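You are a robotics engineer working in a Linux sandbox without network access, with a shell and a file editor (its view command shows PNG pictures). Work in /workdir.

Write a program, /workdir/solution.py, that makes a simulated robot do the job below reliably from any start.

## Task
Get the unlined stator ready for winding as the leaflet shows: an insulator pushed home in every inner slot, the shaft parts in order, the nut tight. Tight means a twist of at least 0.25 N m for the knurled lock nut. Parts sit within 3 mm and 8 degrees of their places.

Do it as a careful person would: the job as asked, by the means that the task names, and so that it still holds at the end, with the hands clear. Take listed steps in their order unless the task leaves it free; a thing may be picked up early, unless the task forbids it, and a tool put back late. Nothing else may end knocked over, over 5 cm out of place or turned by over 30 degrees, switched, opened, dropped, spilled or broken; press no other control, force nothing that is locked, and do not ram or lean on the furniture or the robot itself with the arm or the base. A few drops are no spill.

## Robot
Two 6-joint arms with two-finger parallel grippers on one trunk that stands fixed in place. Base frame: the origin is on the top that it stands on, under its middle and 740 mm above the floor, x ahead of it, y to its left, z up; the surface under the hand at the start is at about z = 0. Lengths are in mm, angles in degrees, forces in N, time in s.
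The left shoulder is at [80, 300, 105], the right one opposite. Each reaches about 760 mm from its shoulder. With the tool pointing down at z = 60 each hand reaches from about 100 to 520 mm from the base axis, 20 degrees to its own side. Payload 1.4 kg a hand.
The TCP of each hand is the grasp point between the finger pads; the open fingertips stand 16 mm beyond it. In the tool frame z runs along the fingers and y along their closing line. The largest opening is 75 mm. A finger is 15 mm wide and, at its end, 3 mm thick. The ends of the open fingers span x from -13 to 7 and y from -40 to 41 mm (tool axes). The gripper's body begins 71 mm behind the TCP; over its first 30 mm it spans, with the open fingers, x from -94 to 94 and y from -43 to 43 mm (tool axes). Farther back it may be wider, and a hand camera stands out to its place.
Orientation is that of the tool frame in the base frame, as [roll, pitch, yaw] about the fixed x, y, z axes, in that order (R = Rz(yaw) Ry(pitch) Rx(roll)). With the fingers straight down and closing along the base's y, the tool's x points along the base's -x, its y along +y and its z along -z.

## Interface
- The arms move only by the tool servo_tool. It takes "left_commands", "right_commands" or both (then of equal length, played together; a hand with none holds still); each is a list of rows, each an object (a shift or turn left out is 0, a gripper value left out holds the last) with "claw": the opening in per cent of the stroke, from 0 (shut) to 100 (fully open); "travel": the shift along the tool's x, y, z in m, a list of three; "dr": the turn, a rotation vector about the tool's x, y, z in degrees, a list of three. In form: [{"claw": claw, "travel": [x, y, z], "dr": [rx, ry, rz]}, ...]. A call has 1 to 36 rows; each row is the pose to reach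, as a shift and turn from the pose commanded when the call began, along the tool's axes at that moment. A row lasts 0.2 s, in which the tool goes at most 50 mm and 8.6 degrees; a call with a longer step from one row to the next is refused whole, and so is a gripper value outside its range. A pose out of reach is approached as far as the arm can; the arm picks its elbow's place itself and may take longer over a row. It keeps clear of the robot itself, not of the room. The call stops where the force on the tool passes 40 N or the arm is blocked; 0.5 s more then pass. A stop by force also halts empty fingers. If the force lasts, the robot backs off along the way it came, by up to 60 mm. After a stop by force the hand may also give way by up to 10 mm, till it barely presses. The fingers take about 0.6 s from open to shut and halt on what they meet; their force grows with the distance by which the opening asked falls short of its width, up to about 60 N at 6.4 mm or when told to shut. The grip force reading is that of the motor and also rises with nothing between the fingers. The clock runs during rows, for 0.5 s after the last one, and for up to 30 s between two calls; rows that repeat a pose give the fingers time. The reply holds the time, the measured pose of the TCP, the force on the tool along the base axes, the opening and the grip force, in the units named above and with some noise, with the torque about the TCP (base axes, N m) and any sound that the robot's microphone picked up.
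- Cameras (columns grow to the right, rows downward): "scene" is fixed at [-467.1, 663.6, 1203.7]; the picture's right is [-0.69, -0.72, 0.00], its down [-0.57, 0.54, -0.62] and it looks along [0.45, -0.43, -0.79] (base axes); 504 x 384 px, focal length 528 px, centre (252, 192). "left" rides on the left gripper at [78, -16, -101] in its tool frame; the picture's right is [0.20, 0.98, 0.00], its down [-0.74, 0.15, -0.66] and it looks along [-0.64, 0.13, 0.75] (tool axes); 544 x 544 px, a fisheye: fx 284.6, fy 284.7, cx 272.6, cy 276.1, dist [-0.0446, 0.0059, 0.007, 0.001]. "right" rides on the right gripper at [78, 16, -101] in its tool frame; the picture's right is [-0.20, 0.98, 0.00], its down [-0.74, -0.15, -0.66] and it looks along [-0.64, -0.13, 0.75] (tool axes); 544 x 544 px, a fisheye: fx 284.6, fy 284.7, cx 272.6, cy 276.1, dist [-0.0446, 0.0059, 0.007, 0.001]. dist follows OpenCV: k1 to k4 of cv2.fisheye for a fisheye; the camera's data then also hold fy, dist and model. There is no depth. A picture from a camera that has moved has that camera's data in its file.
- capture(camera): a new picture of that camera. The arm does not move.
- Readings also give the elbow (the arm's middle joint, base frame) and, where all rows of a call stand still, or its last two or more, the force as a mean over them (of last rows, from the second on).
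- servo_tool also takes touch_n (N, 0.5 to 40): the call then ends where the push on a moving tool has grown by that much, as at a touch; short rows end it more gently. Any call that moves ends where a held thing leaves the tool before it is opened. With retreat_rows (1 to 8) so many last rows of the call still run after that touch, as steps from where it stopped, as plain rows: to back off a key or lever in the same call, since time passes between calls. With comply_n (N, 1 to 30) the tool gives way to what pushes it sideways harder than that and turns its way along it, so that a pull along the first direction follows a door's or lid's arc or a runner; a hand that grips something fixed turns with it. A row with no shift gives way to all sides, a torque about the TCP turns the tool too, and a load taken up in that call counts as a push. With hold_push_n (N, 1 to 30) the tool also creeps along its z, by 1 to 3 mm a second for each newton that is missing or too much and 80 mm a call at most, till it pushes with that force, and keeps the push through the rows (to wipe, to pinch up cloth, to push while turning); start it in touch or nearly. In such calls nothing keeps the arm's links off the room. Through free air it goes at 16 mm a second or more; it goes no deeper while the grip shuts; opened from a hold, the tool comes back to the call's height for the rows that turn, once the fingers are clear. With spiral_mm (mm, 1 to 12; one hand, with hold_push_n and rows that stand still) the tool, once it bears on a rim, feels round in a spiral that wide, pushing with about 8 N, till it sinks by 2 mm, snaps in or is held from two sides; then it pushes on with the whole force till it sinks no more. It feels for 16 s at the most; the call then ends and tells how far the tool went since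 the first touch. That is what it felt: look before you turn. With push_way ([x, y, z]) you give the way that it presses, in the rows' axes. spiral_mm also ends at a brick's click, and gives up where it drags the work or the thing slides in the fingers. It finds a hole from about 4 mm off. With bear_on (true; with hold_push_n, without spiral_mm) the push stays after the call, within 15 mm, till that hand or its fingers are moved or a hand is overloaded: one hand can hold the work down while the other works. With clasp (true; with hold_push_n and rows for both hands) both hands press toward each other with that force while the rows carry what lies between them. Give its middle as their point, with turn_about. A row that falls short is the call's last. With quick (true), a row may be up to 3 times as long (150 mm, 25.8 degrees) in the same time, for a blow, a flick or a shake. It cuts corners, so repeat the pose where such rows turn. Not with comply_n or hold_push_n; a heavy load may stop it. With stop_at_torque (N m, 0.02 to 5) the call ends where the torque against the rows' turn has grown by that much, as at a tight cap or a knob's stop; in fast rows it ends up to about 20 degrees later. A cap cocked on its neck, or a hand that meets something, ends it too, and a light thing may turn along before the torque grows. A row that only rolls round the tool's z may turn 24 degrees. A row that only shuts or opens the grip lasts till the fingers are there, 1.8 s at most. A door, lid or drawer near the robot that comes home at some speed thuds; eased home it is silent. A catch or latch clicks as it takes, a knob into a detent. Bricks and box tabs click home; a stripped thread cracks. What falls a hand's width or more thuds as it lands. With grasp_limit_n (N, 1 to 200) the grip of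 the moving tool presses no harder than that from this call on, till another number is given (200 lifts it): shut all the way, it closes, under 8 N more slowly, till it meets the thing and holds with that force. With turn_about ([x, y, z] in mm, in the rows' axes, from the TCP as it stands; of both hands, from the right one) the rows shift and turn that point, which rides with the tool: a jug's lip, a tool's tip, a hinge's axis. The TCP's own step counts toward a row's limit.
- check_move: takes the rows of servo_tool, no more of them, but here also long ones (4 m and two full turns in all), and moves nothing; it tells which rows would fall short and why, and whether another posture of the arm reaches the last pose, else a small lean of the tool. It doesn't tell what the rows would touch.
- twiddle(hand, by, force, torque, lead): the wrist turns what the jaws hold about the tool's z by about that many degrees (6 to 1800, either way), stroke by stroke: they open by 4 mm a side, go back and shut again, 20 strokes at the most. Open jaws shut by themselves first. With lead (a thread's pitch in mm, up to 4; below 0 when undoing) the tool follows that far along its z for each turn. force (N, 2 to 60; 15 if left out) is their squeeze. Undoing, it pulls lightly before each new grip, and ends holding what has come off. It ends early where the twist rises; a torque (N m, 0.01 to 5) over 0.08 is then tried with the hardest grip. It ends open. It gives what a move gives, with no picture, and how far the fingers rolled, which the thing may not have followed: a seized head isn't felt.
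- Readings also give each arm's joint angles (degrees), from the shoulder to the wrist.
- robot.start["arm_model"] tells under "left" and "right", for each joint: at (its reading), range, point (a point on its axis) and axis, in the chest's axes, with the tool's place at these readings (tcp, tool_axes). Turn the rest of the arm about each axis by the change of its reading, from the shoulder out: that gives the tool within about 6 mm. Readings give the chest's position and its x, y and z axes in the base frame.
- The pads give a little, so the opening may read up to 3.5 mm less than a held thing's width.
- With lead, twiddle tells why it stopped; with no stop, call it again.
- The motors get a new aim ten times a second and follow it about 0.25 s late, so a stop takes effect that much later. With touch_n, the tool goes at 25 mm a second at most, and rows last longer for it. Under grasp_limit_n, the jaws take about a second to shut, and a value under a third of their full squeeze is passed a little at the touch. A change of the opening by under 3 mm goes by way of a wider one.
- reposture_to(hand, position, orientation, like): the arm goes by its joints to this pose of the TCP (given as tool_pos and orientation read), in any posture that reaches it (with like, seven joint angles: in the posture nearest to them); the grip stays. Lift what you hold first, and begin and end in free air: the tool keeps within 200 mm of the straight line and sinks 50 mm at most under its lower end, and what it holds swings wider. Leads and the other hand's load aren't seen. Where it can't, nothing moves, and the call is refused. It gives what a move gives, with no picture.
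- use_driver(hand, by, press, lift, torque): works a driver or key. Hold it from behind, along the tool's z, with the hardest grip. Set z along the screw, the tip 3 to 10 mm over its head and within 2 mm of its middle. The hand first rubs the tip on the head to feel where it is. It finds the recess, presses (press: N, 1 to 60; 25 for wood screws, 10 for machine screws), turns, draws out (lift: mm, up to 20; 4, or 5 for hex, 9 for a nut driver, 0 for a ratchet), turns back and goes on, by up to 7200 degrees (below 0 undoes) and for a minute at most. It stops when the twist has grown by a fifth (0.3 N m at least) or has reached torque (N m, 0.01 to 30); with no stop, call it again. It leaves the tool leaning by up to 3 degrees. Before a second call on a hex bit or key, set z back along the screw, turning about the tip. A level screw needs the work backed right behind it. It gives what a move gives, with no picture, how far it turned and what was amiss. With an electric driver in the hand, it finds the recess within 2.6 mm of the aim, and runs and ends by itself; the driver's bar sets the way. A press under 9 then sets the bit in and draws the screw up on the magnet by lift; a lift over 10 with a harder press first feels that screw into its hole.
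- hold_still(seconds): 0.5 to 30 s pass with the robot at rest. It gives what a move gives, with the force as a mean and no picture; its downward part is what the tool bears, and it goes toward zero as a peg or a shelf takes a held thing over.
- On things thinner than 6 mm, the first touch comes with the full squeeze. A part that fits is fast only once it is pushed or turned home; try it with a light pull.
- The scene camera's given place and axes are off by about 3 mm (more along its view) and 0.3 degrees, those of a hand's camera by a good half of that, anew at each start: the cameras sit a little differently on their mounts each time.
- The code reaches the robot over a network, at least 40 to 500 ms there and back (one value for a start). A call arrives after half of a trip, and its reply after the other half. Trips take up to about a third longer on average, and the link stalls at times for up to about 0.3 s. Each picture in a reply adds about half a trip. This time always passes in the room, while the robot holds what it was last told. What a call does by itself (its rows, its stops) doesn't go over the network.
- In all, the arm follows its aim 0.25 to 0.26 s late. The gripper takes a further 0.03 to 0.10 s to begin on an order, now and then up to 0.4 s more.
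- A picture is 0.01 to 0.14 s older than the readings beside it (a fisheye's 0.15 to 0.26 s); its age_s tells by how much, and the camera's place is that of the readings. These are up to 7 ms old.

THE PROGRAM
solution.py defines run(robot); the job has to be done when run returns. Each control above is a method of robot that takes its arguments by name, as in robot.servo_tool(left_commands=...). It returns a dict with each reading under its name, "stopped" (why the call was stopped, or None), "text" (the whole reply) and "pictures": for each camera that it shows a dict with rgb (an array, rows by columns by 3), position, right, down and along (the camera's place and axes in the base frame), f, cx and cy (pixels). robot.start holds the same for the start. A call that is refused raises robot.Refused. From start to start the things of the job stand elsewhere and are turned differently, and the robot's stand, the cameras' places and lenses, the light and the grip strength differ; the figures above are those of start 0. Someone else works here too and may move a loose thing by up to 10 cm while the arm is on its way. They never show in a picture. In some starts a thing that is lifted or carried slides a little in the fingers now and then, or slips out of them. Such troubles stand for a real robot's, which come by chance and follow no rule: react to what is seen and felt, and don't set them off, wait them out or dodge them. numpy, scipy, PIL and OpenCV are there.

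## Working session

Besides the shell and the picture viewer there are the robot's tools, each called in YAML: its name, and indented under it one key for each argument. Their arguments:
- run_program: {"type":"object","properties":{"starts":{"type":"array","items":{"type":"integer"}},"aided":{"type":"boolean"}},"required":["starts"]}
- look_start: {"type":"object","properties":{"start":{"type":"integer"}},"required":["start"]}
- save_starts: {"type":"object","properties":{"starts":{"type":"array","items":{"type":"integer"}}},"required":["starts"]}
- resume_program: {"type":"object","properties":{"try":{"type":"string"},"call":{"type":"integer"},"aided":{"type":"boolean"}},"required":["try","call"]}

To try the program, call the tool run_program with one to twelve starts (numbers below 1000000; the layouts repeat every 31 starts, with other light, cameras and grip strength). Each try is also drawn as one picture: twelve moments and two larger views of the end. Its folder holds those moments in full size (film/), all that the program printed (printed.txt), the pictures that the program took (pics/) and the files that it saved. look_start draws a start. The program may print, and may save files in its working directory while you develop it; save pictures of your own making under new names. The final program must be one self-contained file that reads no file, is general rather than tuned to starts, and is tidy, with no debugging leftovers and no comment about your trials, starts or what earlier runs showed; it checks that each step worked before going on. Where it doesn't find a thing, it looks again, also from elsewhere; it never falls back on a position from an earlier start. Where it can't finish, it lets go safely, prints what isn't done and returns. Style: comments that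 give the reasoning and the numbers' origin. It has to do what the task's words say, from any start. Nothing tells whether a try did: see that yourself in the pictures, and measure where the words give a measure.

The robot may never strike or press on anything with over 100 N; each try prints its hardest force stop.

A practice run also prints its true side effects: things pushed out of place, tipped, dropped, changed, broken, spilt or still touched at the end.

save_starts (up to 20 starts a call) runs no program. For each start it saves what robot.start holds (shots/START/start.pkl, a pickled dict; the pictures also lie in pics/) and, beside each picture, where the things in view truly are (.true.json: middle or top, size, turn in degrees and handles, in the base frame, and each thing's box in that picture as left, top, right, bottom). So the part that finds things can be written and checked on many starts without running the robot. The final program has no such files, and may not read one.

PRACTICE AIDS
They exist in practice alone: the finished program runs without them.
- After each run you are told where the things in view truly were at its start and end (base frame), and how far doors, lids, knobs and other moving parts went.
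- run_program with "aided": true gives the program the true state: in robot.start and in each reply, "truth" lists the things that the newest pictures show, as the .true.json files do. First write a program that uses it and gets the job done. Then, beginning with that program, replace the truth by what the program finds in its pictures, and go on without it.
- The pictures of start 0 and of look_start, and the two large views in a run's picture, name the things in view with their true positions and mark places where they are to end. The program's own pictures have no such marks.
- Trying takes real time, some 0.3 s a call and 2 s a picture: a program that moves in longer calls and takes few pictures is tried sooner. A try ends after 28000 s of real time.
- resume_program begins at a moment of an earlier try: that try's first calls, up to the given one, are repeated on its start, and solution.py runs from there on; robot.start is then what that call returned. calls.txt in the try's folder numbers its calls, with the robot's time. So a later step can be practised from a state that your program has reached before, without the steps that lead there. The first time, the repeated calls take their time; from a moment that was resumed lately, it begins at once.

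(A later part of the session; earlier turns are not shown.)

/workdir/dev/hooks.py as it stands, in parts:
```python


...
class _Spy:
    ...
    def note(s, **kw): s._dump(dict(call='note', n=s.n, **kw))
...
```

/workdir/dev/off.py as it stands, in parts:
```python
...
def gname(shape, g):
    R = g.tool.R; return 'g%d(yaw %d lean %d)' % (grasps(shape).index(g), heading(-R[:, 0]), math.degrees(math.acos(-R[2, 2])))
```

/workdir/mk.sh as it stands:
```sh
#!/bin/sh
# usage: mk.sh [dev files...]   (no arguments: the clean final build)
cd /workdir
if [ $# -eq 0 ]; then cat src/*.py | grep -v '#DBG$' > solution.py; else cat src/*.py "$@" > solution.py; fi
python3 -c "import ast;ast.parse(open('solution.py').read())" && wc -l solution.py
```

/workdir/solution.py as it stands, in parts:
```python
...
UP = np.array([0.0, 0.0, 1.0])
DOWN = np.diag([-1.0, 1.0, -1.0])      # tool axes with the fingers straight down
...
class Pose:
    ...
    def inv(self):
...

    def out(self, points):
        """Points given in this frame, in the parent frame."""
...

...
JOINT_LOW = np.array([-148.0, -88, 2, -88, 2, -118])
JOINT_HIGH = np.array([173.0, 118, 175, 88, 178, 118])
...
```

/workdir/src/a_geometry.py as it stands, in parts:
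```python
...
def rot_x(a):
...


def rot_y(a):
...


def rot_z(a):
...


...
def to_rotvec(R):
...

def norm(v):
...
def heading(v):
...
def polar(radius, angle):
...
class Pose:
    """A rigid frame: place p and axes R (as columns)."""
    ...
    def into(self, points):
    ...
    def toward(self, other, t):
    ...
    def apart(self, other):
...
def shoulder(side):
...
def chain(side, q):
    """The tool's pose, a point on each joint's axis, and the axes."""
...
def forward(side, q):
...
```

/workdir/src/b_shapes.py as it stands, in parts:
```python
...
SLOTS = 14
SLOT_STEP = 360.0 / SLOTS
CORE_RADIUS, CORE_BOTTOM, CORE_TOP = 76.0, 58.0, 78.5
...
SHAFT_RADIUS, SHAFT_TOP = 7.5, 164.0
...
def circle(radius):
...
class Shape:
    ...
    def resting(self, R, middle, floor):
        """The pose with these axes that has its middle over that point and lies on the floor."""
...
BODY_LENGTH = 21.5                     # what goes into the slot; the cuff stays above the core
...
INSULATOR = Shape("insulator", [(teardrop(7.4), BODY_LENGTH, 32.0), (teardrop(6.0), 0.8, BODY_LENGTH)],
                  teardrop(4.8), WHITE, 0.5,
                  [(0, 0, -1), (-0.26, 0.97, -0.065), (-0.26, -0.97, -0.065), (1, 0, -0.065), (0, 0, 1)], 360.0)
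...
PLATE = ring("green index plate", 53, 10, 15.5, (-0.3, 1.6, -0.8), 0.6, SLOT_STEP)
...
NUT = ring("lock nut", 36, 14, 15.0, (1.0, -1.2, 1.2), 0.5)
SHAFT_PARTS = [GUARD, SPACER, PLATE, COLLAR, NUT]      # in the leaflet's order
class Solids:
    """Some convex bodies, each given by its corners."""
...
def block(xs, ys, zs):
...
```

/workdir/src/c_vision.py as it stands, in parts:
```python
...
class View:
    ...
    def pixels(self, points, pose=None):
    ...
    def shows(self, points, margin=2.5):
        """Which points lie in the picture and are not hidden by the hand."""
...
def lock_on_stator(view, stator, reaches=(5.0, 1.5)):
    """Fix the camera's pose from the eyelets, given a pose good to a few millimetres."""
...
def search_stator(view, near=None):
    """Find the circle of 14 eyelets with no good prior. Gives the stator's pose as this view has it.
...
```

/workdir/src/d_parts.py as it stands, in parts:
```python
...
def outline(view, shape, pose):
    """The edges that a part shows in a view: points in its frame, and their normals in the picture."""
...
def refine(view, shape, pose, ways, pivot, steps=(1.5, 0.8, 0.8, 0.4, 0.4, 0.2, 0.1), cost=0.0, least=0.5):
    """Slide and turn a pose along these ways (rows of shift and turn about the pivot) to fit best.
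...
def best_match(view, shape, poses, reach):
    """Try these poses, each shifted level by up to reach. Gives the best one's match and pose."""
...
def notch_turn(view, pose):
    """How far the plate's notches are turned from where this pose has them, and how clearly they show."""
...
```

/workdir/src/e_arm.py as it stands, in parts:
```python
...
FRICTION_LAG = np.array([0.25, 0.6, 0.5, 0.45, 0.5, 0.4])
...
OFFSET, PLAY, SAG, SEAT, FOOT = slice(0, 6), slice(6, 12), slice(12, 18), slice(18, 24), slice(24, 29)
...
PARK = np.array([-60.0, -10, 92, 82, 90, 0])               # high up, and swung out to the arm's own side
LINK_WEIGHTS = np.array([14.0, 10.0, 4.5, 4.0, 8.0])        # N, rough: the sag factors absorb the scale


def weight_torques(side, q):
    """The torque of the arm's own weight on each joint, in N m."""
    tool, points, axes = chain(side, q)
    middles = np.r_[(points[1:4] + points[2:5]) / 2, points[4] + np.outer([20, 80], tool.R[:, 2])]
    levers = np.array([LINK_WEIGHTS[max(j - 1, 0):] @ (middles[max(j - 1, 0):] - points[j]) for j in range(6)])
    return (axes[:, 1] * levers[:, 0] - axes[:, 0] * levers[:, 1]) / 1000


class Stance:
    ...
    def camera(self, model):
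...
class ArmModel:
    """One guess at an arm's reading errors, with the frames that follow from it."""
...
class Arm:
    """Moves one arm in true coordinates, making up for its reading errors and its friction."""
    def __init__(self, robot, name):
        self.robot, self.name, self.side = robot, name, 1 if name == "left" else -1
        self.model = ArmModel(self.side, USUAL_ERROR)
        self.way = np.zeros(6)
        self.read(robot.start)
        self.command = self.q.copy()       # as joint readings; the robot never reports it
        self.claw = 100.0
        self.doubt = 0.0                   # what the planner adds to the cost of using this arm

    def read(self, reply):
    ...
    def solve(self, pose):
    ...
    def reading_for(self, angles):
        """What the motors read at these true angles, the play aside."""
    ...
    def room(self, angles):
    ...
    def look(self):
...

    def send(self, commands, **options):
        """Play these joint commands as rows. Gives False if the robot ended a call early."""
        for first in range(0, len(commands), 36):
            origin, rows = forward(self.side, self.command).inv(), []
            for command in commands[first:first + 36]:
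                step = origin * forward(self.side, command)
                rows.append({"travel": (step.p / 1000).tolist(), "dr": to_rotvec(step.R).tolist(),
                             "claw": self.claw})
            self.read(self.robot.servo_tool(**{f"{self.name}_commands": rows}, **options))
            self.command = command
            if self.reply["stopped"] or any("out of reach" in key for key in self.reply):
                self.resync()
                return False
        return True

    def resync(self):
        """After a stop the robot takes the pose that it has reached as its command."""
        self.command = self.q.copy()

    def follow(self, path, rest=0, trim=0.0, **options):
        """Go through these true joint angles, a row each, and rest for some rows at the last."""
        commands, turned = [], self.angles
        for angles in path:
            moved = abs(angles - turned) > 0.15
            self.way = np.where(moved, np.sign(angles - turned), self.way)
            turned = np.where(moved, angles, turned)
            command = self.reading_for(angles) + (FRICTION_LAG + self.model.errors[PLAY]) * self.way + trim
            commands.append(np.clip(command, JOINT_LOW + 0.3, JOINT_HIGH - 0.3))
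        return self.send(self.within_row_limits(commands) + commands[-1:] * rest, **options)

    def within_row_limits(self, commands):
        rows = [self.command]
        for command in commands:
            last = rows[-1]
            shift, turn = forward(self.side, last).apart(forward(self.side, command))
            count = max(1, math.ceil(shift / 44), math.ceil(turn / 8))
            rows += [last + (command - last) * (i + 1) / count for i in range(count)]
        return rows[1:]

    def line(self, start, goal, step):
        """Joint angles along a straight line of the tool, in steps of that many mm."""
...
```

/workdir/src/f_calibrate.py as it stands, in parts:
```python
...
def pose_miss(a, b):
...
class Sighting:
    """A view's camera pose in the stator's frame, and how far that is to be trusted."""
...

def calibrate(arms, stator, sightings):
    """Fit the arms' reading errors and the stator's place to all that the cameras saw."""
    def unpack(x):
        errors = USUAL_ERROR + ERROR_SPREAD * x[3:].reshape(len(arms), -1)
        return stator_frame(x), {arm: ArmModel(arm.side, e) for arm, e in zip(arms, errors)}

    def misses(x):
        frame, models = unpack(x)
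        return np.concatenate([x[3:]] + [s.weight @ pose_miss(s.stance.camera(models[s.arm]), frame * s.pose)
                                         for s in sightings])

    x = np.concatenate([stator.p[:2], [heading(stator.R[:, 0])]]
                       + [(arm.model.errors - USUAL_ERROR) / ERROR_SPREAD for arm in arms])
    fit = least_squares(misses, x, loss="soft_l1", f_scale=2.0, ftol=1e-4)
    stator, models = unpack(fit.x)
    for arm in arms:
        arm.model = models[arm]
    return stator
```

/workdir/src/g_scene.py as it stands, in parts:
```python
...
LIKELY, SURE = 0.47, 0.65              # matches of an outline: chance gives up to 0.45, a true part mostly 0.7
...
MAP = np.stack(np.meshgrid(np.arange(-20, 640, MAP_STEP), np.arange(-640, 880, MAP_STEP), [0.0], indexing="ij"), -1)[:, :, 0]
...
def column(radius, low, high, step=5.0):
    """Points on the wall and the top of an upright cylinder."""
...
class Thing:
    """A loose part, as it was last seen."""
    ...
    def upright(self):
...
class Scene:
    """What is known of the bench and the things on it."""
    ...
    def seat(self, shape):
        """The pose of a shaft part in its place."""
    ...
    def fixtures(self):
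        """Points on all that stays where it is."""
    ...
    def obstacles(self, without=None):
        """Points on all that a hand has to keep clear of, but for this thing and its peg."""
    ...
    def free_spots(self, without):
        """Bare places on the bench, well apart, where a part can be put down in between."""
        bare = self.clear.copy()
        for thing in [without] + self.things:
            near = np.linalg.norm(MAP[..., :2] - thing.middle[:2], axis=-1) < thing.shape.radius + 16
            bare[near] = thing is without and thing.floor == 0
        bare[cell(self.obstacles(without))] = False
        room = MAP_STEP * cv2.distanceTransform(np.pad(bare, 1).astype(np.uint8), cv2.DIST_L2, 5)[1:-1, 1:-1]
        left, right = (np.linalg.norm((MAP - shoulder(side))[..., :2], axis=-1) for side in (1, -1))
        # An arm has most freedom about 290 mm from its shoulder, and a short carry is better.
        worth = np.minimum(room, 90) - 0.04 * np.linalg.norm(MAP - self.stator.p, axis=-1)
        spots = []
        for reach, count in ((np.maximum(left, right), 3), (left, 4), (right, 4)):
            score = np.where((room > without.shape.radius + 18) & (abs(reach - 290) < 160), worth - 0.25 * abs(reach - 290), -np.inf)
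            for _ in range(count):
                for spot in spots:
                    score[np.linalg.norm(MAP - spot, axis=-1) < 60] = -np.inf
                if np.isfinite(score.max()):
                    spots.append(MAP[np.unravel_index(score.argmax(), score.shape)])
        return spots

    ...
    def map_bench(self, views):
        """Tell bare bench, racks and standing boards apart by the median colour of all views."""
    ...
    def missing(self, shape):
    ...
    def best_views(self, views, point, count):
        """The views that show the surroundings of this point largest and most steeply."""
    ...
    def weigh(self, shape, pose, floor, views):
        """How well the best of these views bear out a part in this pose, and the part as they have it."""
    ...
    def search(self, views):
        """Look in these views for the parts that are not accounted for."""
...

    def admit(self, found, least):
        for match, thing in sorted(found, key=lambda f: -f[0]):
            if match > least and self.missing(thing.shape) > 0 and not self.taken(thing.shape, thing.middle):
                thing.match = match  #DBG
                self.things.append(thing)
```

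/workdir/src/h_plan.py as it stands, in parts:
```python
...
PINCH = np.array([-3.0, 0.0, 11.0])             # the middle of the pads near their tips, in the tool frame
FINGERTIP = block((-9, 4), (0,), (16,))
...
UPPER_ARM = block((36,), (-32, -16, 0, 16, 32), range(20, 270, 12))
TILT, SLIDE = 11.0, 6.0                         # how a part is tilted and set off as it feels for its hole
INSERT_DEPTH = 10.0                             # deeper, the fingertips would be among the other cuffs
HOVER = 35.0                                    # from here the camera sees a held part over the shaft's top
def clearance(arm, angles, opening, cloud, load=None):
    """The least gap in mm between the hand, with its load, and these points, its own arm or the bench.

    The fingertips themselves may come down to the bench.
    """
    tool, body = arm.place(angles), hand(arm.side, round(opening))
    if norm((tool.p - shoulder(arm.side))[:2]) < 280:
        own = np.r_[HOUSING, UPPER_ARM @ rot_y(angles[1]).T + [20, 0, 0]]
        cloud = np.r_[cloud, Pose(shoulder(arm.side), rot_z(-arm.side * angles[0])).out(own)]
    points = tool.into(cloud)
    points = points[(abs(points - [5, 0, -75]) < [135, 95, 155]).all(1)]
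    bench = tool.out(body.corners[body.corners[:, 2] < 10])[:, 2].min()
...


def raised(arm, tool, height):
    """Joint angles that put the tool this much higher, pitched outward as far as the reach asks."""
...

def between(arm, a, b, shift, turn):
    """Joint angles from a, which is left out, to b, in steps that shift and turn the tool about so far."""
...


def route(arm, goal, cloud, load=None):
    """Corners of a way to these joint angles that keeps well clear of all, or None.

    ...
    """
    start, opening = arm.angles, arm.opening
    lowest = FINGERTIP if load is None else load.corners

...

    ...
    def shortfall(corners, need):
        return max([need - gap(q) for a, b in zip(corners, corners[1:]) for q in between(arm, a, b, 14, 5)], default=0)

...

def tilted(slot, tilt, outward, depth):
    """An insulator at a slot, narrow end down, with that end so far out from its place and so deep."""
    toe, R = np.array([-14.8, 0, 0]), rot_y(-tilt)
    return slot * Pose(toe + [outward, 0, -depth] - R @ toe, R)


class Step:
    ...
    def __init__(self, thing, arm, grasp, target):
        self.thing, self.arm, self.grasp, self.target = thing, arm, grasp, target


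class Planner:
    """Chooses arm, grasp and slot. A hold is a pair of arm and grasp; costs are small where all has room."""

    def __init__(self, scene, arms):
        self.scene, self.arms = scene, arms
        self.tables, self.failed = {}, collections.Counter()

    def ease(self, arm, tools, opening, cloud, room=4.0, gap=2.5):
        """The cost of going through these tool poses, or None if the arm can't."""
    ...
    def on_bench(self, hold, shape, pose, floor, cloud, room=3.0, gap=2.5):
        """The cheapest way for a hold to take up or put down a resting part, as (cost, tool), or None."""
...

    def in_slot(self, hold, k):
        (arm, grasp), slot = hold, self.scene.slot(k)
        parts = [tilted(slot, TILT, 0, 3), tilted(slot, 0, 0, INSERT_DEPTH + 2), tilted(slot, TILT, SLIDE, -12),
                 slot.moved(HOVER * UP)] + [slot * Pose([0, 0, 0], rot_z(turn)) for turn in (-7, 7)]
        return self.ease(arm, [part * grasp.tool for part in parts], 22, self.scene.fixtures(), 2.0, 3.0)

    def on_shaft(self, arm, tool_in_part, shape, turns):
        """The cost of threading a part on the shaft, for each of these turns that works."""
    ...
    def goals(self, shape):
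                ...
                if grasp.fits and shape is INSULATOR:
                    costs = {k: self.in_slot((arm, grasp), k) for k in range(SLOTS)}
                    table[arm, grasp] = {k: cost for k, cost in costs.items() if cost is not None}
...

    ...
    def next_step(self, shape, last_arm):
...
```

View /workdir/tmp/a.png

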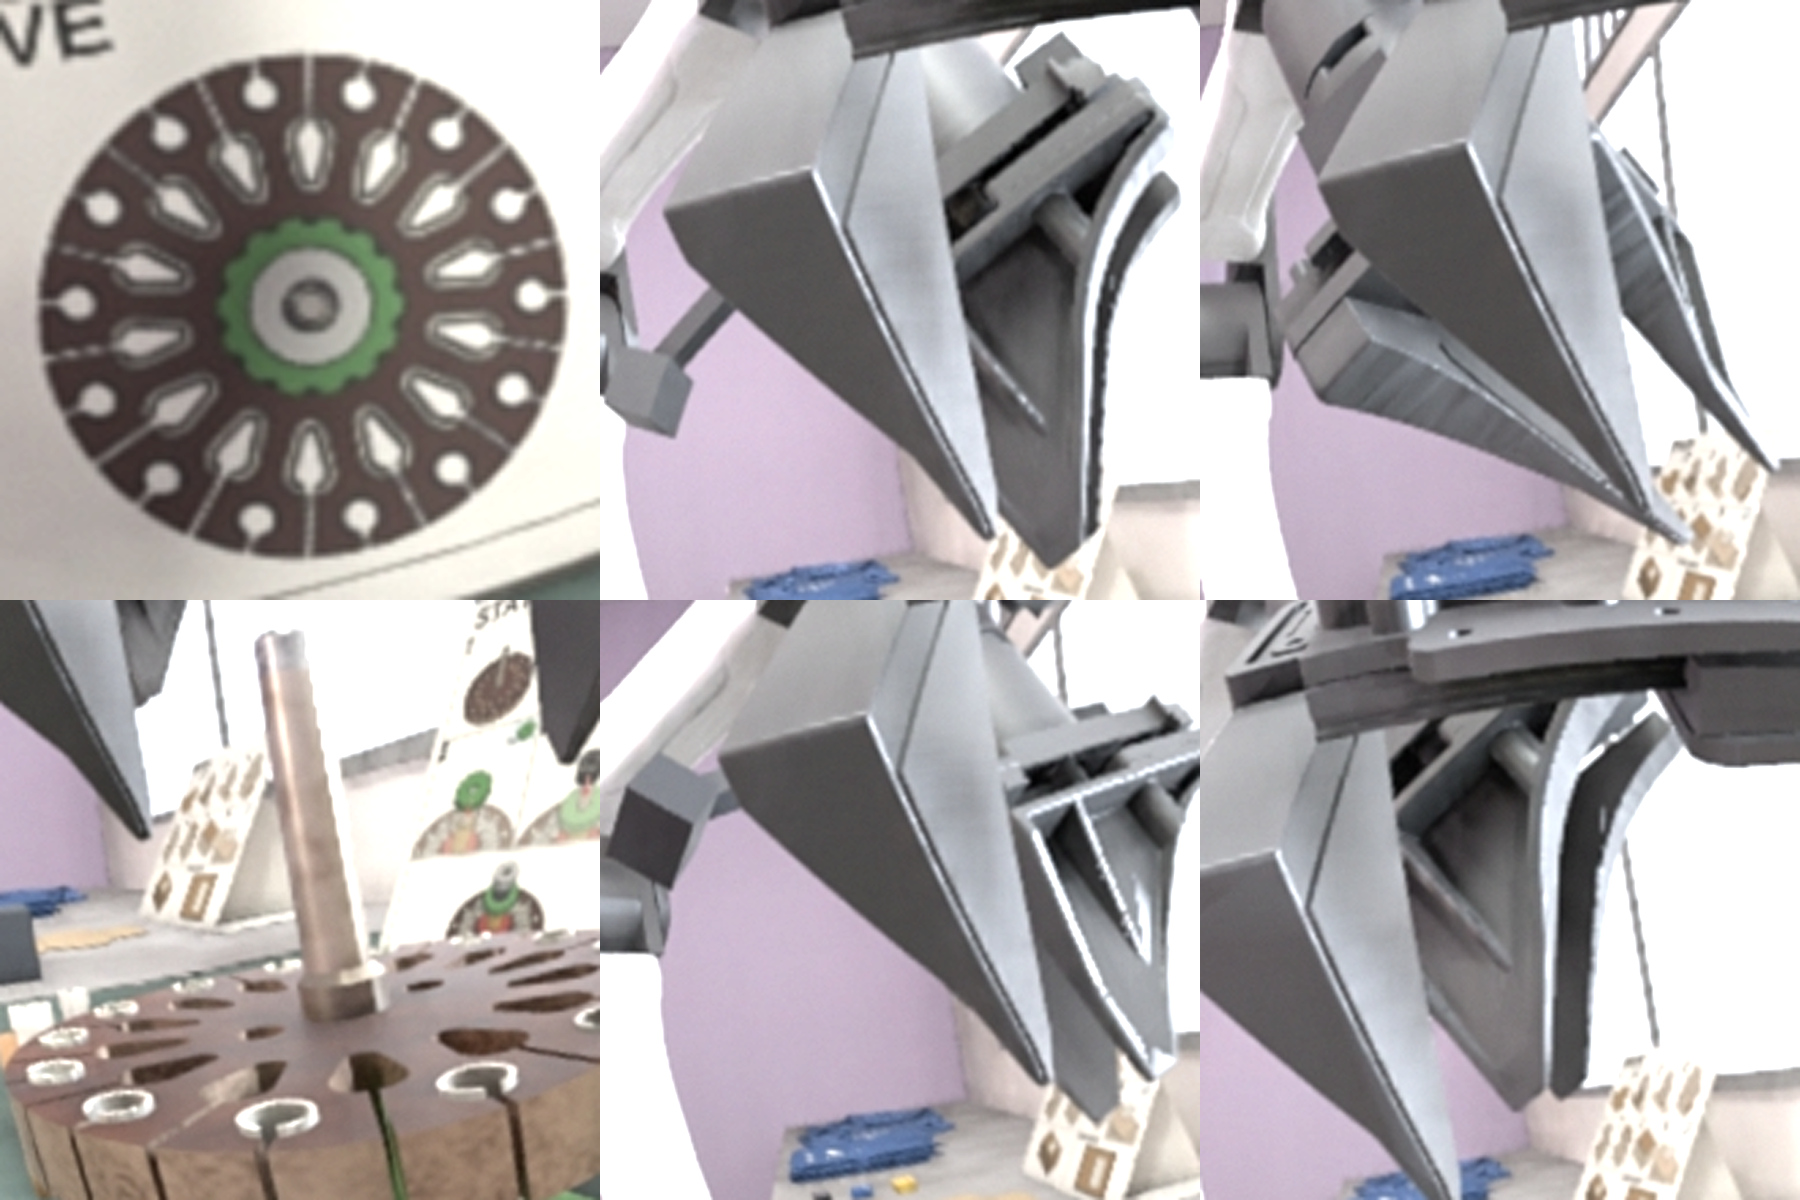

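```bash
cd /workdir && python3 - <<'EOF'
import re
s=open('src/e_arm.py').read()
s=s.replace('''LINK_WEIGHTS =''','''STIFFNESS = np.radians([80.0, 80, 80, 10, 10, 10])           # N m for each degree off the command
# Joints that hardly turn in a short approach are wound up by this much first, so that
# their friction always acts the same way.
WIND_UP = np.array([1.0, 0, 0, 0, 1.5, 2.0])
LINK_WEIGHTS =''')
s=s.replace('''def weight_torques''','''class Mishap(Exception):
    """Something didn't go as planned; the text says what."""


def weight_torques''')
s=s.replace('''        self.claw = 100.0
''','''        self.trim = np.zeros(6)            # what the last careful approach had to add to the command
        self.adrift = False                # whether a stop has left the command uncertain
        self.claw = 75.0                   # the opening asked for
''')
i=s.index('    def send(')
s=s[:i]+'''    def send(self, commands, **options):
        """Play these joint commands as rows."""
        for first in range(0, len(commands), 36):
            origin, rows = forward(self.side, self.command).inv(), []
            for command in commands[first:first + 36]:
                step = origin * forward(self.side, command)
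                rows.append({"travel": (step.p / 1000).tolist(), "dr": to_rotvec(step.R).tolist(),
                             "claw": float(np.clip(self.claw / 0.75, 0, 100))})
            self.read(self.robot.servo_tool(**{f"{self.name}_commands": rows}, **options))
            self.command = command
            trouble = self.reply["stopped"] or next((key for key in self.reply if "out of reach" in key), None)
            if trouble:
                # The robot now takes about the pose that it has reached as its command.
                self.command, self.adrift = self.q.copy(), True
                raise Mishap(f"the {self.name} arm stopped: {trouble}")

    def follow(self, path, rest=0, **options):
        """Go through these true joint angles, a row each, and rest for some rows at the last."""
        if any(self.room(angles) < -2 for angles in path):
            raise Mishap(f"the {self.name} arm can't reach that far")
        commands, turned = [], self.angles
        for angles in path:
            moved = abs(angles - turned) > 0.15
            self.way = np.where(moved, np.sign(angles - turned), self.way)
            turned = np.where(moved, angles, turned)
            command = self.reading_for(angles) + (FRICTION_LAG + self.model.errors[PLAY]) * self.way + self.trim
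            commands.append(np.clip(command, JOINT_LOW + 0.3, JOINT_HIGH - 0.3))
        self.send(self.within_row_limits(commands) + commands[-1:] * rest, **options)

    def within_row_limits(self, commands):
        rows = [self.command]
        for command in commands:
            last = rows[-1]
            shift, turn = forward(self.side, last).apart(forward(self.side, command))
            count = max(1, math.ceil(shift / 44), math.ceil(turn / 8))
            rows += [last + (command - last) * (i + 1) / count for i in range(count)]
        return rows[1:]

    def line(self, start, goal, step):
        """Joint angles along a straight line of the tool, in steps of that many mm."""
        shift, turn = start.apart(goal)
        count = max(1, math.ceil(shift / step), math.ceil(turn / 7))
        return [self.solve(start.toward(goal, (i + 1) / count)) for i in range(count)]

    def between(self, a, b, shift, turn):
        """Joint angles from a, which is left out, to b, in steps that shift and turn the tool about so far."""
        poses = [forward(self.side, a + (b - a) * t) for t in np.linspace(0, 1, 5)]
        count = max(1, math.ceil(4 * max(max(np.divide(p.apart(q), (shift, turn))) for p, q in zip(poses, poses[1:]))))
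        return [a + (b - a) * (i + 1) / count for i in range(count)]

    def travel(self, corners, rest=0):
        """Go by the joints through these corners."""
        legs = zip([self.angles] + corners, corners)
        self.follow([angles for a, b in legs for angles in self.between(a, b, 40, 7.5)], rest)

    def shift(self, by, step=6.0):
        self.follow(self.line(self.tool, self.tool.moved(by), step))

    def settle(self, goal, back, within=0.8):
        """Bring the tool to this pose from a little way back; again, with the miss made up for, if need be."""
        start, aim = goal.moved(back), self.solve(goal)
        if min(self.room(aim), self.room(self.solve(start))) < 0:
            raise Mishap(f"the {self.name} arm can't reach that far")
        for share in (1.0, 0.7, 0.5, 0.5):
            wound = [self.solve(start) + WIND_UP] * 2
            self.follow(self.line(self.tool, start, 15)[:-1] + wound + self.line(start, goal, 4), 2)
            miss, off = aim - self.angles, norm(self.tool.p - goal.p)
            if self.adrift:
                self.command, self.adrift = self.command - miss, False
            elif off > 8:
                raise Mishap(f"something is in the {self.name} hand's way")
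            elif off > within:
                self.trim += share * miss
            log('settle', off, miss, self.trim)  #DBG
            if off <= within:
                return

    def press(self, tools, loads, point, rest=1, **options):
        """Go through these tool poses, with the springs of the joints stretched so far that the tool
        bears on what it meets with these loads: a force (N) at this point of it, then a torque (N m)."""
        path = []
        for tool, load in zip(tools, loads):
            angles = self.solve(tool)
            if self.room(angles) < -2:
                raise Mishap(f"the {self.name} arm can't reach that far")
            _, joints, axes = chain(self.side, angles)
            torques = np.c_[np.cross(axes, (tool.out(point) - joints) / 1000), axes][:, :len(load)] @ load
            path.append(angles + torques / STIFFNESS)
        self.follow(path, rest, **options)

    def grip(self, opening, **options):
        self.claw = opening
        self.send([self.command], **options)


'''
open('src/e_arm.py','w').write(s)

s=open('src/h_plan.py').read()
i=s.index('def between(');j=s.index('def route(')
s=s[:i]+s[j:]
s=s.replace('between(arm, a, b, 14, 5)','arm.between(a, b, 14, 5)')
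s=s.replace('start, opening = arm.angles, arm.opening','start, opening = arm.angles, max(arm.opening, arm.claw)')
s=s.replace('''    points = tool.into(cloud)
''','''    if norm((tool.p - shoulder(-arm.side))[:2]) < 320:
        cloud = np.r_[cloud, PARKED_ARM + shoulder(-arm.side)]
    points = tool.into(cloud)
''')
s=s.replace('''TILT, SLIDE = 11.0''','''PARKED_ARM = column(62, -100, 300, 10)
TILT, SLIDE = 11.0''')
s=s.replace('''def tilted(slot, tilt, outward, depth):
    """An insulator at a slot, narrow end down, with that end so far out from its place and so deep."""
    toe, R = np.array([-14.8, 0, 0]), rot_y(-tilt)
    return slot * Pose(toe + [outward, 0, -depth] - R @ toe, R)
''','''def tilted(shape, mouth, tilt, slide, depth):
    """A part at the mouth of its slot or at the shaft's top, with its toe down and this deep, and drawn
    back by slide from what the toe is to meet. The toe is an insulator's narrow end, or a bore's edge."""
    toe, back = (-14.8, 1) if shape is INSULATOR else (-SHAFT_RADIUS, -0.5)
    R = rot_y(-tilt)
    return mouth * Pose([toe + back * slide, 0, -depth] - R @ [toe, 0, 0], R)
''')
s=s.replace('''    def in_slot(self, hold, k):
        (arm, grasp), slot = hold, self.scene.slot(k)
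        parts = [tilted(slot, TILT, 0, 3), tilted(slot, 0, 0, INSERT_DEPTH + 2), tilted(slot, TILT, SLIDE, -12),
                 slot.moved(HOVER * UP)] + [slot * Pose([0, 0, 0], rot_z(turn)) for turn in (-7, 7)]
        return self.ease(arm, [part * grasp.tool for part in parts], 22, self.scene.fixtures(), 2.0, 3.0)
''','''    def in_slot(self, arm, tool_in_part, k, room=2.0, gap=3.0):
        slot = self.scene.slot(k)
        parts = [tilted(INSULATOR, slot, *way) for way in ((TILT, 0, 3), (0, 0, INSERT_DEPTH + 2), (TILT, SLIDE, -12), (0, 0, -HOVER))]
        parts += [slot * Pose([0, 0, 0], rot_z(turn)) for turn in (-7, 7)]
        return self.ease(arm, [part * tool_in_part for part in parts], 22, self.scene.fixtures(), room, gap)
''')
s=s.replace('self.in_slot((arm, grasp), k)','self.in_slot(arm, grasp.tool, k)')
s=s.replace('''        self.thing, self.arm, self.grasp, self.target = thing, arm, grasp, target
''','''        self.thing, self.arm, self.grasp, self.target = thing, arm, grasp, target
        self.tool, self.tries = grasp.tool, 0          # the tool in the part's frame, as last seen

    @property
    def load(self):
        """A box round the held part, in the tool frame."""
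        corners = self.thing.shape.corners
        return Solids([self.tool.into(block(*zip(corners.min(0), corners.max(0))))])
''')
open('src/h_plan.py','w').write(s)
EOF
cat > src/i_job.py <<'EOF'
# --------------------------------------------------------------------- job

# Postures from which a hand's camera sees all of its half of the bench, with the hand over 200 mm up.
SURVEY = np.array([(0, 0, 85, 80, 90, 0), (40, 0, 85, 80, 90, 0), (62, 0, 85, 84, 85, 85), (25, 10, 75, 84, 85, 85),
                   (-15, 10, 75, 84, 85, 85), (-55, 10, 75, 84, 85, 85), (-85, -12, 96, 84, 90, -85),
                   (-45, -12, 96, 84, 90, -85), (-5, -12, 96, 84, 90, -85), (35, -12, 96, 84, 90, -85),
                   (70, -12, 96, 84, 90, -85), (15, -25, 108, 86, 90, 0), (-50, -10, 92, 84, 90, 0)], float)
# Yaw, roll and least pitch of the hand for looking at one place from several sides.
VANTAGES = [(-80, -10, 20), (-60, 12, 15), (0, 0, 40), (0, 0, 18), (60, -12, 15), (80, 10, 20)]


def vantages(arm, point, lowest, kinds=VANTAGES):
    """Postures that have this point in the middle of the picture, with the tool no lower than that."""
    postures, bearing = [], heading(point - shoulder(arm.side))
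    for yaw, roll, least in kinds:
        for pitch, distance in itertools.product(range(least, 61, 6), range(125, 300, 20)):
            R = rot_z(bearing) @ rot_y(-pitch) @ rot_x(roll) @ rot_z(yaw) @ DOWN
            tool = Pose(point - R @ [25, 0, distance], R)
            if tool.p[2] > lowest and distance < 129 + 4 * (pitch - least) and arm.room(arm.solve(tool)) > 3:
                postures.append(arm.solve(tool))
                break
    return postures


def turned(pose, yaw):
    return pose * Pose([0, 0, 0], rot_z(yaw))


class Job:
    def __init__(self, robot):
        self.arms = [Arm(robot, "left"), Arm(robot, "right")]
        self.scene = self.planner = None
        self.arm = self.arms[0]            # the one at work; the other is parked
        self.held = None                   # the step whose part is in the hand
        self.tight = False

    # ---- getting about

    def go(self, goal, rest=2):
        """Take the working arm, with what it holds, clear of everything to these joint angles."""
        way = None if goal is None else route(self.arm, goal, self.scene.obstacles(), self.held and self.held.load)
        if way is None:
            raise Mishap(f"the {self.arm.name} hand has no clear way")
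        self.arm.travel(way, rest)

    def change_to(self, arm):
        if arm is not self.arm:
            self.go(PARK, 0)
            self.arm = arm

    # ---- looking

    def survey(self):
        """Find the stator, learn the arms' errors from how it shows, and find all the parts."""
        stator, sightings, views = None, [], []

        def sweep(arm, postures):
            nonlocal stator
            for angles in postures:
                arm.travel([angles], 2)
                views.append(arm.look())
                found = search_stator(views[-1], stator)
                if found is not None:
                    stator = found
                    sightings.append(Sighting(views[-1], stator))
            arm.travel([PARK])

        # Straight up at first, then pitched outward, as the wrist can't stay upright any higher.
        for arm in self.arms:
            up = [raised(arm, arm.tool, height) for height in (25, 55, 85)]
            arm.travel(up + [PARK] * (arm is not self.arm))
        for arm in self.arms:
            sweep(arm, SURVEY)
        if stator is None:
            raise Mishap("the stator is nowhere to be seen")
        for arm in self.arms:
            stator = calibrate(self.arms, stator, sightings)
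            if norm((stator.p - shoulder(arm.side))[:2]) < 680:
                sweep(arm, vantages(arm, stator.p + CORE_TOP * UP, 200))
        self.scene = Scene(calibrate(self.arms, stator, sightings))
        # An arm that has hardly seen the stator is still degrees out, and is left parked.
        self.arms = [arm for arm in self.arms if sum(s.arm is arm for s in sightings) >= 4]
        log('sightings', [sum(s.arm is arm for s in sightings) for arm in self.arms], 'stator', self.scene.stator.p)  #DBG
        if not self.arms:
            raise Mishap("the stator shows in too few pictures")
        self.arm, self.planner = self.arms[0], Planner(self.scene, self.arms)
        views = [view for view in views if view.arm in self.arms]
        for view in views:
            view.pose = view.stance.camera(view.arm.model)
        self.scene.map_bench(views)
        self.scene.search(views)

    def look_round(self, point):
        """Look from several sides at the bench round a point, for what has moved or is missing."""
        self.arm.claw, views = 75.0, []
        for angles in vantages(self.arm, point * [1, 1, 0], 105, VANTAGES[1::2]):
            if route(self.arm, angles, self.scene.obstacles()) is not None:
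                self.go(angles)
                views.append(self.arm.look())
        self.scene.update(views)

    def look_everywhere(self):
        views = []
        for arm in sorted(self.arms, key=lambda arm: arm is not self.arm):
            self.change_to(arm)
            arm.claw = 75.0
            self.go(PARK, 0)
            for angles in SURVEY:
                arm.travel([angles], 2)
                views.append(arm.look())
        self.scene.update(views)

    def sight_stator(self, view):
        """Lock a view on the stator. Gives the map from the scene to the arm's own reckoning there."""
        reckoned = view.pose
        if not lock_on_stator(view, self.scene.stator):
            raise Mishap("the stator doesn't show where it was")
        log('lock', len(view.eyelets[0]), (reckoned * view.pose.inv()).out(self.scene.stator.p + CORE_TOP * UP) - self.scene.stator.p - CORE_TOP * UP)  #DBG
        return reckoned * view.pose.inv()

    def sight_load(self, view):
        """See how the part sits in the jaws: they centre it, but it may have slid or swung between them."""
        step, shape = self.held, self.held.thing.shape
        tool = view.pose * view.arm.model.seat.inv()
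        part, (x, y, z), still = tool * step.tool.inv(), tool.R.T, np.zeros(3)
        ways = [np.r_[x, still], np.r_[z, still], np.r_[0.3 * y, still], np.r_[still, 2.5 * y]]
        if shape is INSULATOR:
            ways.append(np.r_[still, 3.0 * part.R[:, 2]])
        match, part = refine(view, shape, part, np.array(ways), tool.out(PINCH), cost=0.004, least=0.2)
        log('in hand', match, pose_miss(step.grasp.tool * tool.inv() * part, Pose([0, 0, 0])))  #DBG
        spy(view, shape, part, 'hand')  #DBG
        if shape is PLATE:
            turn, clarity = notch_turn(view, part)
            log('notches', turn, clarity)  #DBG
            part = turned(part, turn * (clarity > 0.3))
        step.tool = part.inv() * tool

    # ---- taking and putting down

    def pick(self, step):
        """Take the step's part, unless a close look shows that it has to be planned anew."""
        arm, thing, grasp, shape = step.arm, step.thing, step.grasp, step.thing.shape
        self.change_to(arm)
        cloud = self.scene.obstacles(thing)
        tool = self.planner.on_bench((arm, grasp), shape, thing.pose, thing.floor, cloud)[1]
        arm.claw = grasp.opening
        self.go(raised(arm, tool, 45))
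        before, view = thing.pose, arm.look()
        seen = self.scene.confirm(thing, view)
        spy(view, shape, thing.pose, 'pick')  #DBG
        log('close look', seen, pose_miss(thing.pose, before))  #DBG
        if not seen:
            self.scene.things.remove(thing)
            self.look_round(thing.middle)
            return
        tool, way_out = thing.pose * before.inv() * tool, self.planner.way_out(shape, thing.pose, thing.floor)
        shift, turn = thing.pose.apart(before)
        if shift > 10 or turn > 20 or self.planner.ease(arm, [tool, tool.moved(way_out)], grasp.opening, cloud, 0.5, 0.5) is None:
            return
        arm.settle(tool, 0.7 * way_out, 1.2)
        arm.grip(0, grasp_limit_n=25 if shape is INSULATOR else 40)
        log('width', arm.opening, grasp.width)  #DBG
        # The pads give, so the opening reads up to 3.5 mm less than the width.
        if not -4.5 < arm.opening - grasp.width < 2.0:
            arm.grip(grasp.opening)
            raise Mishap(f"the jaws didn't close on the {shape.name}")
        self.scene.things.remove(thing)
        self.held = step
        arm.shift(way_out, 5)

    def let_go(self, opening):
        self.held = None
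        self.arm.grip(opening)

    def put_down(self):
        """Set the part on the bench, level, for another grasp."""
        arm, step, shape = self.arm, self.held, self.held.thing.shape
        tool = self.planner.on_bench((arm, step.grasp), shape, step.target, 0.0, self.scene.obstacles())[1]
        part = tool * step.grasp.tool.inv()
        self.go(raised(arm, tool, 30))
        self.sight_load(arm.look())
        tool = part * step.tool
        arm.settle(tool.moved(4 * UP), 10 * UP, 2.0)
        arm.press([tool.moved(2 * UP), tool, tool, tool], [0 * UP, 0 * UP, -UP, -2 * UP], step.tool.into([0, 0, 0]))
        part = arm.tool * step.tool.inv()
        log('put down', pose_miss(part, tool * step.tool.inv()))  #DBG
        arm.press([tool], [0 * UP], PINCH)
        self.let_go(step.grasp.opening)
        step.thing.pose, step.thing.floor = shape.resting(step.target.R if shape is INSULATOR else tool.R @ step.tool.R.T, part.out(shape.middle), 0.0), 0.0
        self.scene.things.append(step.thing)
        arm.shift(24 * UP)

    # ---- fitting

    def bear(self, parts, forces, rest=1):
        """Lead the held part through these poses with these forces on its foot. Gives where it gets to."""
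        step = self.held
        self.arm.press([part * step.tool for part in parts], forces, step.tool.into([-4, 0, 0]), rest)
        return self.arm.tool * step.tool.inv()

    def feel_in(self, mouth):
        """Dip the tilted part's toe in, slide it along till it is caught, and bring the part upright.

        This finds a hole that is 2 mm off, with forces of 2 N at the most. Gives how deep the part is.
        """
        shape = self.held.thing.shape
        ahead, dip = (-mouth.R[:, 0], 3.0) if shape is INSULATOR else (mouth.R[:, 0], 2.0)
        self.arm.settle(tilted(shape, mouth, TILT, SLIDE, -2) * self.held.tool, 10 * UP)
        ways = [(TILT, SLIDE, depth) for depth in (0, dip - 1, dip)] + [(TILT, slide, dip) for slide in (4, 2, 0.5, 0.5)] \
            + [(tilt, 0.3, dip) for tilt in (8, 5, 2, 0, 0)]
        forces = [0 * UP, 0 * UP, -UP] + [push * ahead - UP for push in (0.3, 0.6, 1, 1.5)] + [ahead - 2 * UP] * 5
        part = self.bear([tilted(shape, mouth, *way) for way in ways], forces)
        log('upright', pose_miss(mouth.inv() * part, Pose([0, 0, 0])))  #DBG
        return mouth.p[2] - part.p[2]

    def line_slot(self):
        arm, step, k = self.arm, self.held, self.held.target
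        self.go(arm.solve(self.scene.slot(k).moved(HOVER * UP) * step.tool))
        view = arm.look()
        slot = self.sight_stator(view) * self.scene.slot(k)
        self.sight_load(view)
        depth = self.feel_in(slot)
        if depth < 5:
            wiggle = [turned(slot, yaw).moved(-6 * UP) for yaw in (0, 2, 4, 6, 4, 2, 0, -2, -4, -6, -4, -2, 0)]
            depth = slot.p[2] - self.bear(wiggle, [-2 * UP] * len(wiggle)).p[2]
            log('wiggled', depth)  #DBG
        if depth > 4:
            part = self.bear([slot.moved(-down * UP) for down in (7, 9, INSERT_DEPTH, INSERT_DEPTH)], [-UP] * 4)
            depth = slot.p[2] - part.p[2]
            log('down', pose_miss(slot.inv() * part, Pose([0, 0, 0])))  #DBG
        if depth < INSERT_DEPTH - 3:
            raise Mishap(f"the insulator didn't go into slot {k}")
        self.let_go(22)
        self.scene.lined.add(k)
        arm.shift(16 * UP)
        self.push_home(slot, step.grasp.tool.R)

    def push_home(self, slot, axes):
        """Press on the cuff with the fingertips, held a little apart so that they bear on its two flanks."""
        arm, tip = self.arm, min(FINGERTIP, key=lambda tip: tip @ axes[2])
        home = slot * Pose([-6, 0, INSULATOR.height - BODY_LENGTH] - axes @ tip, axes)
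        arm.claw = 4.0
        arm.follow(arm.line(arm.tool, home.moved(18 * UP), 8), 2)
        arm.press([home.moved(h * UP) for h in (14, 10, 6, 3, 0, 0, 0, 0)], [-f * UP for f in (0, 0, 0, 0, 1, 3, 6, 8)], tip)
        left = arm.tool.p[2] - home.p[2]
        log('pushed', pose_miss(home.inv() * arm.tool, Pose([0, 0, 0]))[:3], 'left', left)  #DBG
        arm.follow(arm.line(home, home.moved(24 * UP), 8))

    def thread(self):
        """Put a shaft part over the shaft's top and lead it down to its seat."""
        arm, step, shape = self.arm, self.held, self.held.thing.shape
        costs = self.planner.on_shaft(arm, step.tool, shape, np.arange(SLOTS) * SLOT_STEP)
        if not costs:
            raise Mishap(f"the {shape.name} can't be threaded on with this grasp")
        top = turned(self.scene.stator, min(costs, key=costs.get)).moved(SHAFT_TOP * UP)
        self.go(arm.solve(top.moved(20 * UP) * step.tool))
        view = arm.look()
        top = self.sight_stator(view) * top
        self.sight_load(view)
        depth = self.feel_in(top)
        travel = SHAFT_TOP - self.scene.seat(shape).p[2]
        if shape is NUT:
            return self.screw_on(top)
        while depth < travel - 1.0:
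            aim = min(travel, depth + 12)
            part = self.bear([top.moved(-down * UP) for down in np.linspace(depth, aim, 5)[1:]], [-UP] * 4, 2)
            log('lower', aim, pose_miss(top.inv() * part, Pose([0, 0, 0])))  #DBG
            if top.p[2] - part.p[2] < aim - 1.5:
                stir = [1.5 * polar(1.0, angle) - 2 * UP for angle in range(0, 720, 60)] + [-2 * UP]
                part = self.bear([part.moved(-UP)] * len(stir), stir)
                log('stir', pose_miss(top.inv() * part, Pose([0, 0, 0])))  #DBG
            if top.p[2] - part.p[2] < depth + 1:
                break
            depth = top.p[2] - part.p[2]
        if depth < travel - 2.5:
            arm.shift((depth + 10) * UP)
            raise Mishap(f"the {shape.name} didn't go down the shaft")
        self.let_go(step.grasp.width + 3)
        self.scene.stack.append(shape)
        arm.shift((travel + 10) * UP, 10)

    def screw_on(self, top):
        raise SystemExit  #DBG

    # ---- the whole

    def done(self, shape):
        return len(self.scene.lined) == SLOTS if shape is INSULATOR else shape in self.scene.stack

    def advance(self, shape):
        if self.held is None:
            checkpoint(self)  #DBG
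            if not any(thing.shape is shape for thing in self.scene.things):
                self.look_everywhere()
            step = self.planner.next_step(shape, self.arm)
            if step is None:
                raise Mishap(f"no {shape.name} is within reach")
            log_step(self, step)  #DBG
            step.thing.failures += 1
            self.planner.failed[step.thing, (step.arm, step.grasp)] += 0.5
            self.pick(step)
        if self.held is not None:
            self.held.tries += 1
            if isinstance(self.held.target, Pose):
                self.put_down()
            elif shape is INSULATOR:
                self.line_slot()
            else:
                self.thread()

    def recover(self):
        arm = self.arm
        if self.held is not None and arm.opening < self.held.grasp.width - 6:
            place = arm.tool.p
            self.let_go(30)
            self.look_round(place)
        else:
            arm.shift(20 * UP)

    def work(self):
        for shape in [INSULATOR] + SHAFT_PARTS:
            mishaps = 0
            while not self.done(shape):
                try:
                    self.advance(shape)
                except Mishap as mishap:
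                    print(mishap)
                    mishaps += 1
                    if mishaps > 5:
                        raise
                    self.recover()
EOF
python3 - <<'EOF'
s=open('/workdir/src/g_scene.py').read()
s=s.replace('''    def admit(self''','''    def confirm(self, thing, view):
        """Refine a thing's pose from a close view. Gives whether it is still there."""
        shape = thing.shape
        turns = [0] if shape is not INSULATOR and thing.upright else [0, -15, 15, -30, 30, 180, 165, 195]
        match, pose = best_match(view, shape, [shape.resting(rot_z(turn) @ thing.pose.R, thing.middle, thing.floor)
                                               for turn in turns], 6)
        log('match', match)  #DBG
        if match < LIKELY:
            return False
        if shape is PLATE and thing.upright:
            pose = pose * Pose([0, 0, 0], rot_z(notch_turn(view, pose)[0]))
        thing.pose = pose
        return True

    def update(self, views):
        """Forget the things that these views show to be gone, and look for all that is missing."""
        for thing in list(self.things):
            near = self.best_views(views, thing.middle, 4)
            if len(near) >= 2 and self.weigh(thing.shape, thing.pose, thing.floor, near)[0] < 0.3:
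                self.things.remove(thing)
        if views:
            self.search(views)

    def admit(self''')
open('/workdir/src/g_scene.py','w').write(s)
EOF
cat > dev/job.py <<'EOF'
# ---- dev harness for the job ----
import json as _json, os as _os
np.set_printoptions(suppress=True, precision=1, linewidth=200)
_R = None; _shots = []
_ALL = SHAFT_PARTS + [INSULATOR]
def log(*a):
    print('   ', _R.n, *[round(float(x), 2) if isinstance(x, (float, np.floating)) else x for x in a])
def log_step(job, st):
    R = st.grasp.tool.R; tg = st.target
    print('STEP n=%d t=%.0f' % (_R.n, job.arm.reply['time']), st.thing.shape.name, st.thing.middle, 'up' if st.thing.upright else 'lying', st.arm.name,
          'yaw %d lean %d' % (heading(-R[:, 0]), round(math.degrees(math.acos(-R[2, 2])))), '->', ('bench', tg.p, 'up' if tg.R[2, 2] > .9 else 'lying') if isinstance(tg, Pose) else tg)
def spy(view, shape, pose, tag):
    _R.note(tag=tag, shape=_ALL.index(shape), pose=(pose.p, pose.R), cam=(view.pose.p, view.pose.R), arm=view.arm.name, opening=view.opening, errors=view.arm.model.errors)
    u = np.round(view.pixels(pose.out(shape.middle))); half = 70 if shape is INSULATOR else 105; k = 210 / half / 1.5
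    im = cv2.resize(cv2.getRectSubPix(view.rgb, (2 * half,) * 2, tuple(map(float, np.clip(u, 0, 543)))), (280, 280), interpolation=cv2.INTER_CUBIC)
    P, N = outline(view, shape, pose); ok = view.shows(pose.out(P))
    for p, o in zip((view.pixels(pose.out(P)) - u + half) * k - 0.5, ok): cv2.circle(im, tuple(np.round(p).astype(int)), 1, (255, 0, 255) if o else (255, 255, 0), -1)
    cv2.putText(im, '%d %s' % (_R.n, tag), (2, 14), 0, 0.5, (255, 255, 0)); cv2.imwrite('spy_%04d_%s.jpg' % (_R.n, tag), im[:, :, ::-1])
def _P(p): return (p.p, p.R)
def checkpoint(job):
    sc = job.scene
    st = dict(arms={a.name: (a.model.errors, a.command, a.trim, a.way, a.claw, a.adrift, a.doubt) for a in job.arms}, arm=job.arm.name, stator=_P(sc.stator),
              things=[(_ALL.index(t.shape), _P(t.pose), t.floor, t.failures) for t in sc.things], lined=sc.lined, stack=[_ALL.index(s) for s in sc.stack],
              clear=np.packbits(sc.clear), behind=np.packbits(sc.behind), racks=[_P(r) for r in sc.racks], boards=sc.boards)
    _pickle.dump(st, open('state_%d.pkl' % _R.n, 'wb'))
def restore(job, path):
    st = _pickle.load(open(path, 'rb')); job.arms = [a for a in job.arms if a.name in st['arms']]
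    for a in job.arms:
        e, a.command, a.trim, a.way, a.claw, a.adrift, a.doubt = st['arms'][a.name]; a.model = ArmModel(a.side, e)
        if a.name == st['arm']: job.arm = a
    sc = job.scene = Scene(Pose(*st['stator'])); job.planner = Planner(sc, job.arms); sh = MAP.shape[:2]
    for i, p, f, n in st['things']: sc.things.append(Thing(_ALL[i], Pose(*p), f)); sc.things[-1].failures = n
    sc.lined, sc.stack, sc.racks, sc.boards = set(st['lined']), [_ALL[i] for i in st['stack']], [Pose(*r) for r in st['racks']], st['boards']
    sc.clear, sc.behind = (np.unpackbits(st[k])[:sh[0] * sh[1]].reshape(sh) > 0 for k in ('clear', 'behind'))
def begin(robot):
    """Job, surveyed or restored as /workdir/dev/resume.json says."""
    global _R
    _R = _Spy(robot); job = Job(_R)
    if robot.start['time'] > 1:
        run, n = _json.load(open('/workdir/dev/resume.json')); _R.n = n
        restore(job, '/workdir/runs/%s/state_%d.pkl' % (run, n))
    else: job.survey()
    return job
EOF
cat > dev/r1.py <<'EOF'
def run(robot):
    job = begin(robot)
    try:
        for i in range(4):
            try: job.advance(INSULATOR)
            except Mishap as m: print('MISHAP', m); job.recover()
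        checkpoint(job)
        job.scene.things_all = None
        for shape in SHAFT_PARTS:
            for i in range(4):
                if job.done(shape): break
                try: job.advance(shape)
                except Mishap as m: print('MISHAP', m); job.recover()
    except SystemExit: pass
EOF
./mk.sh dev/hooks.py dev/job.py dev/r1.py
```

```text
1849 solution.py
```

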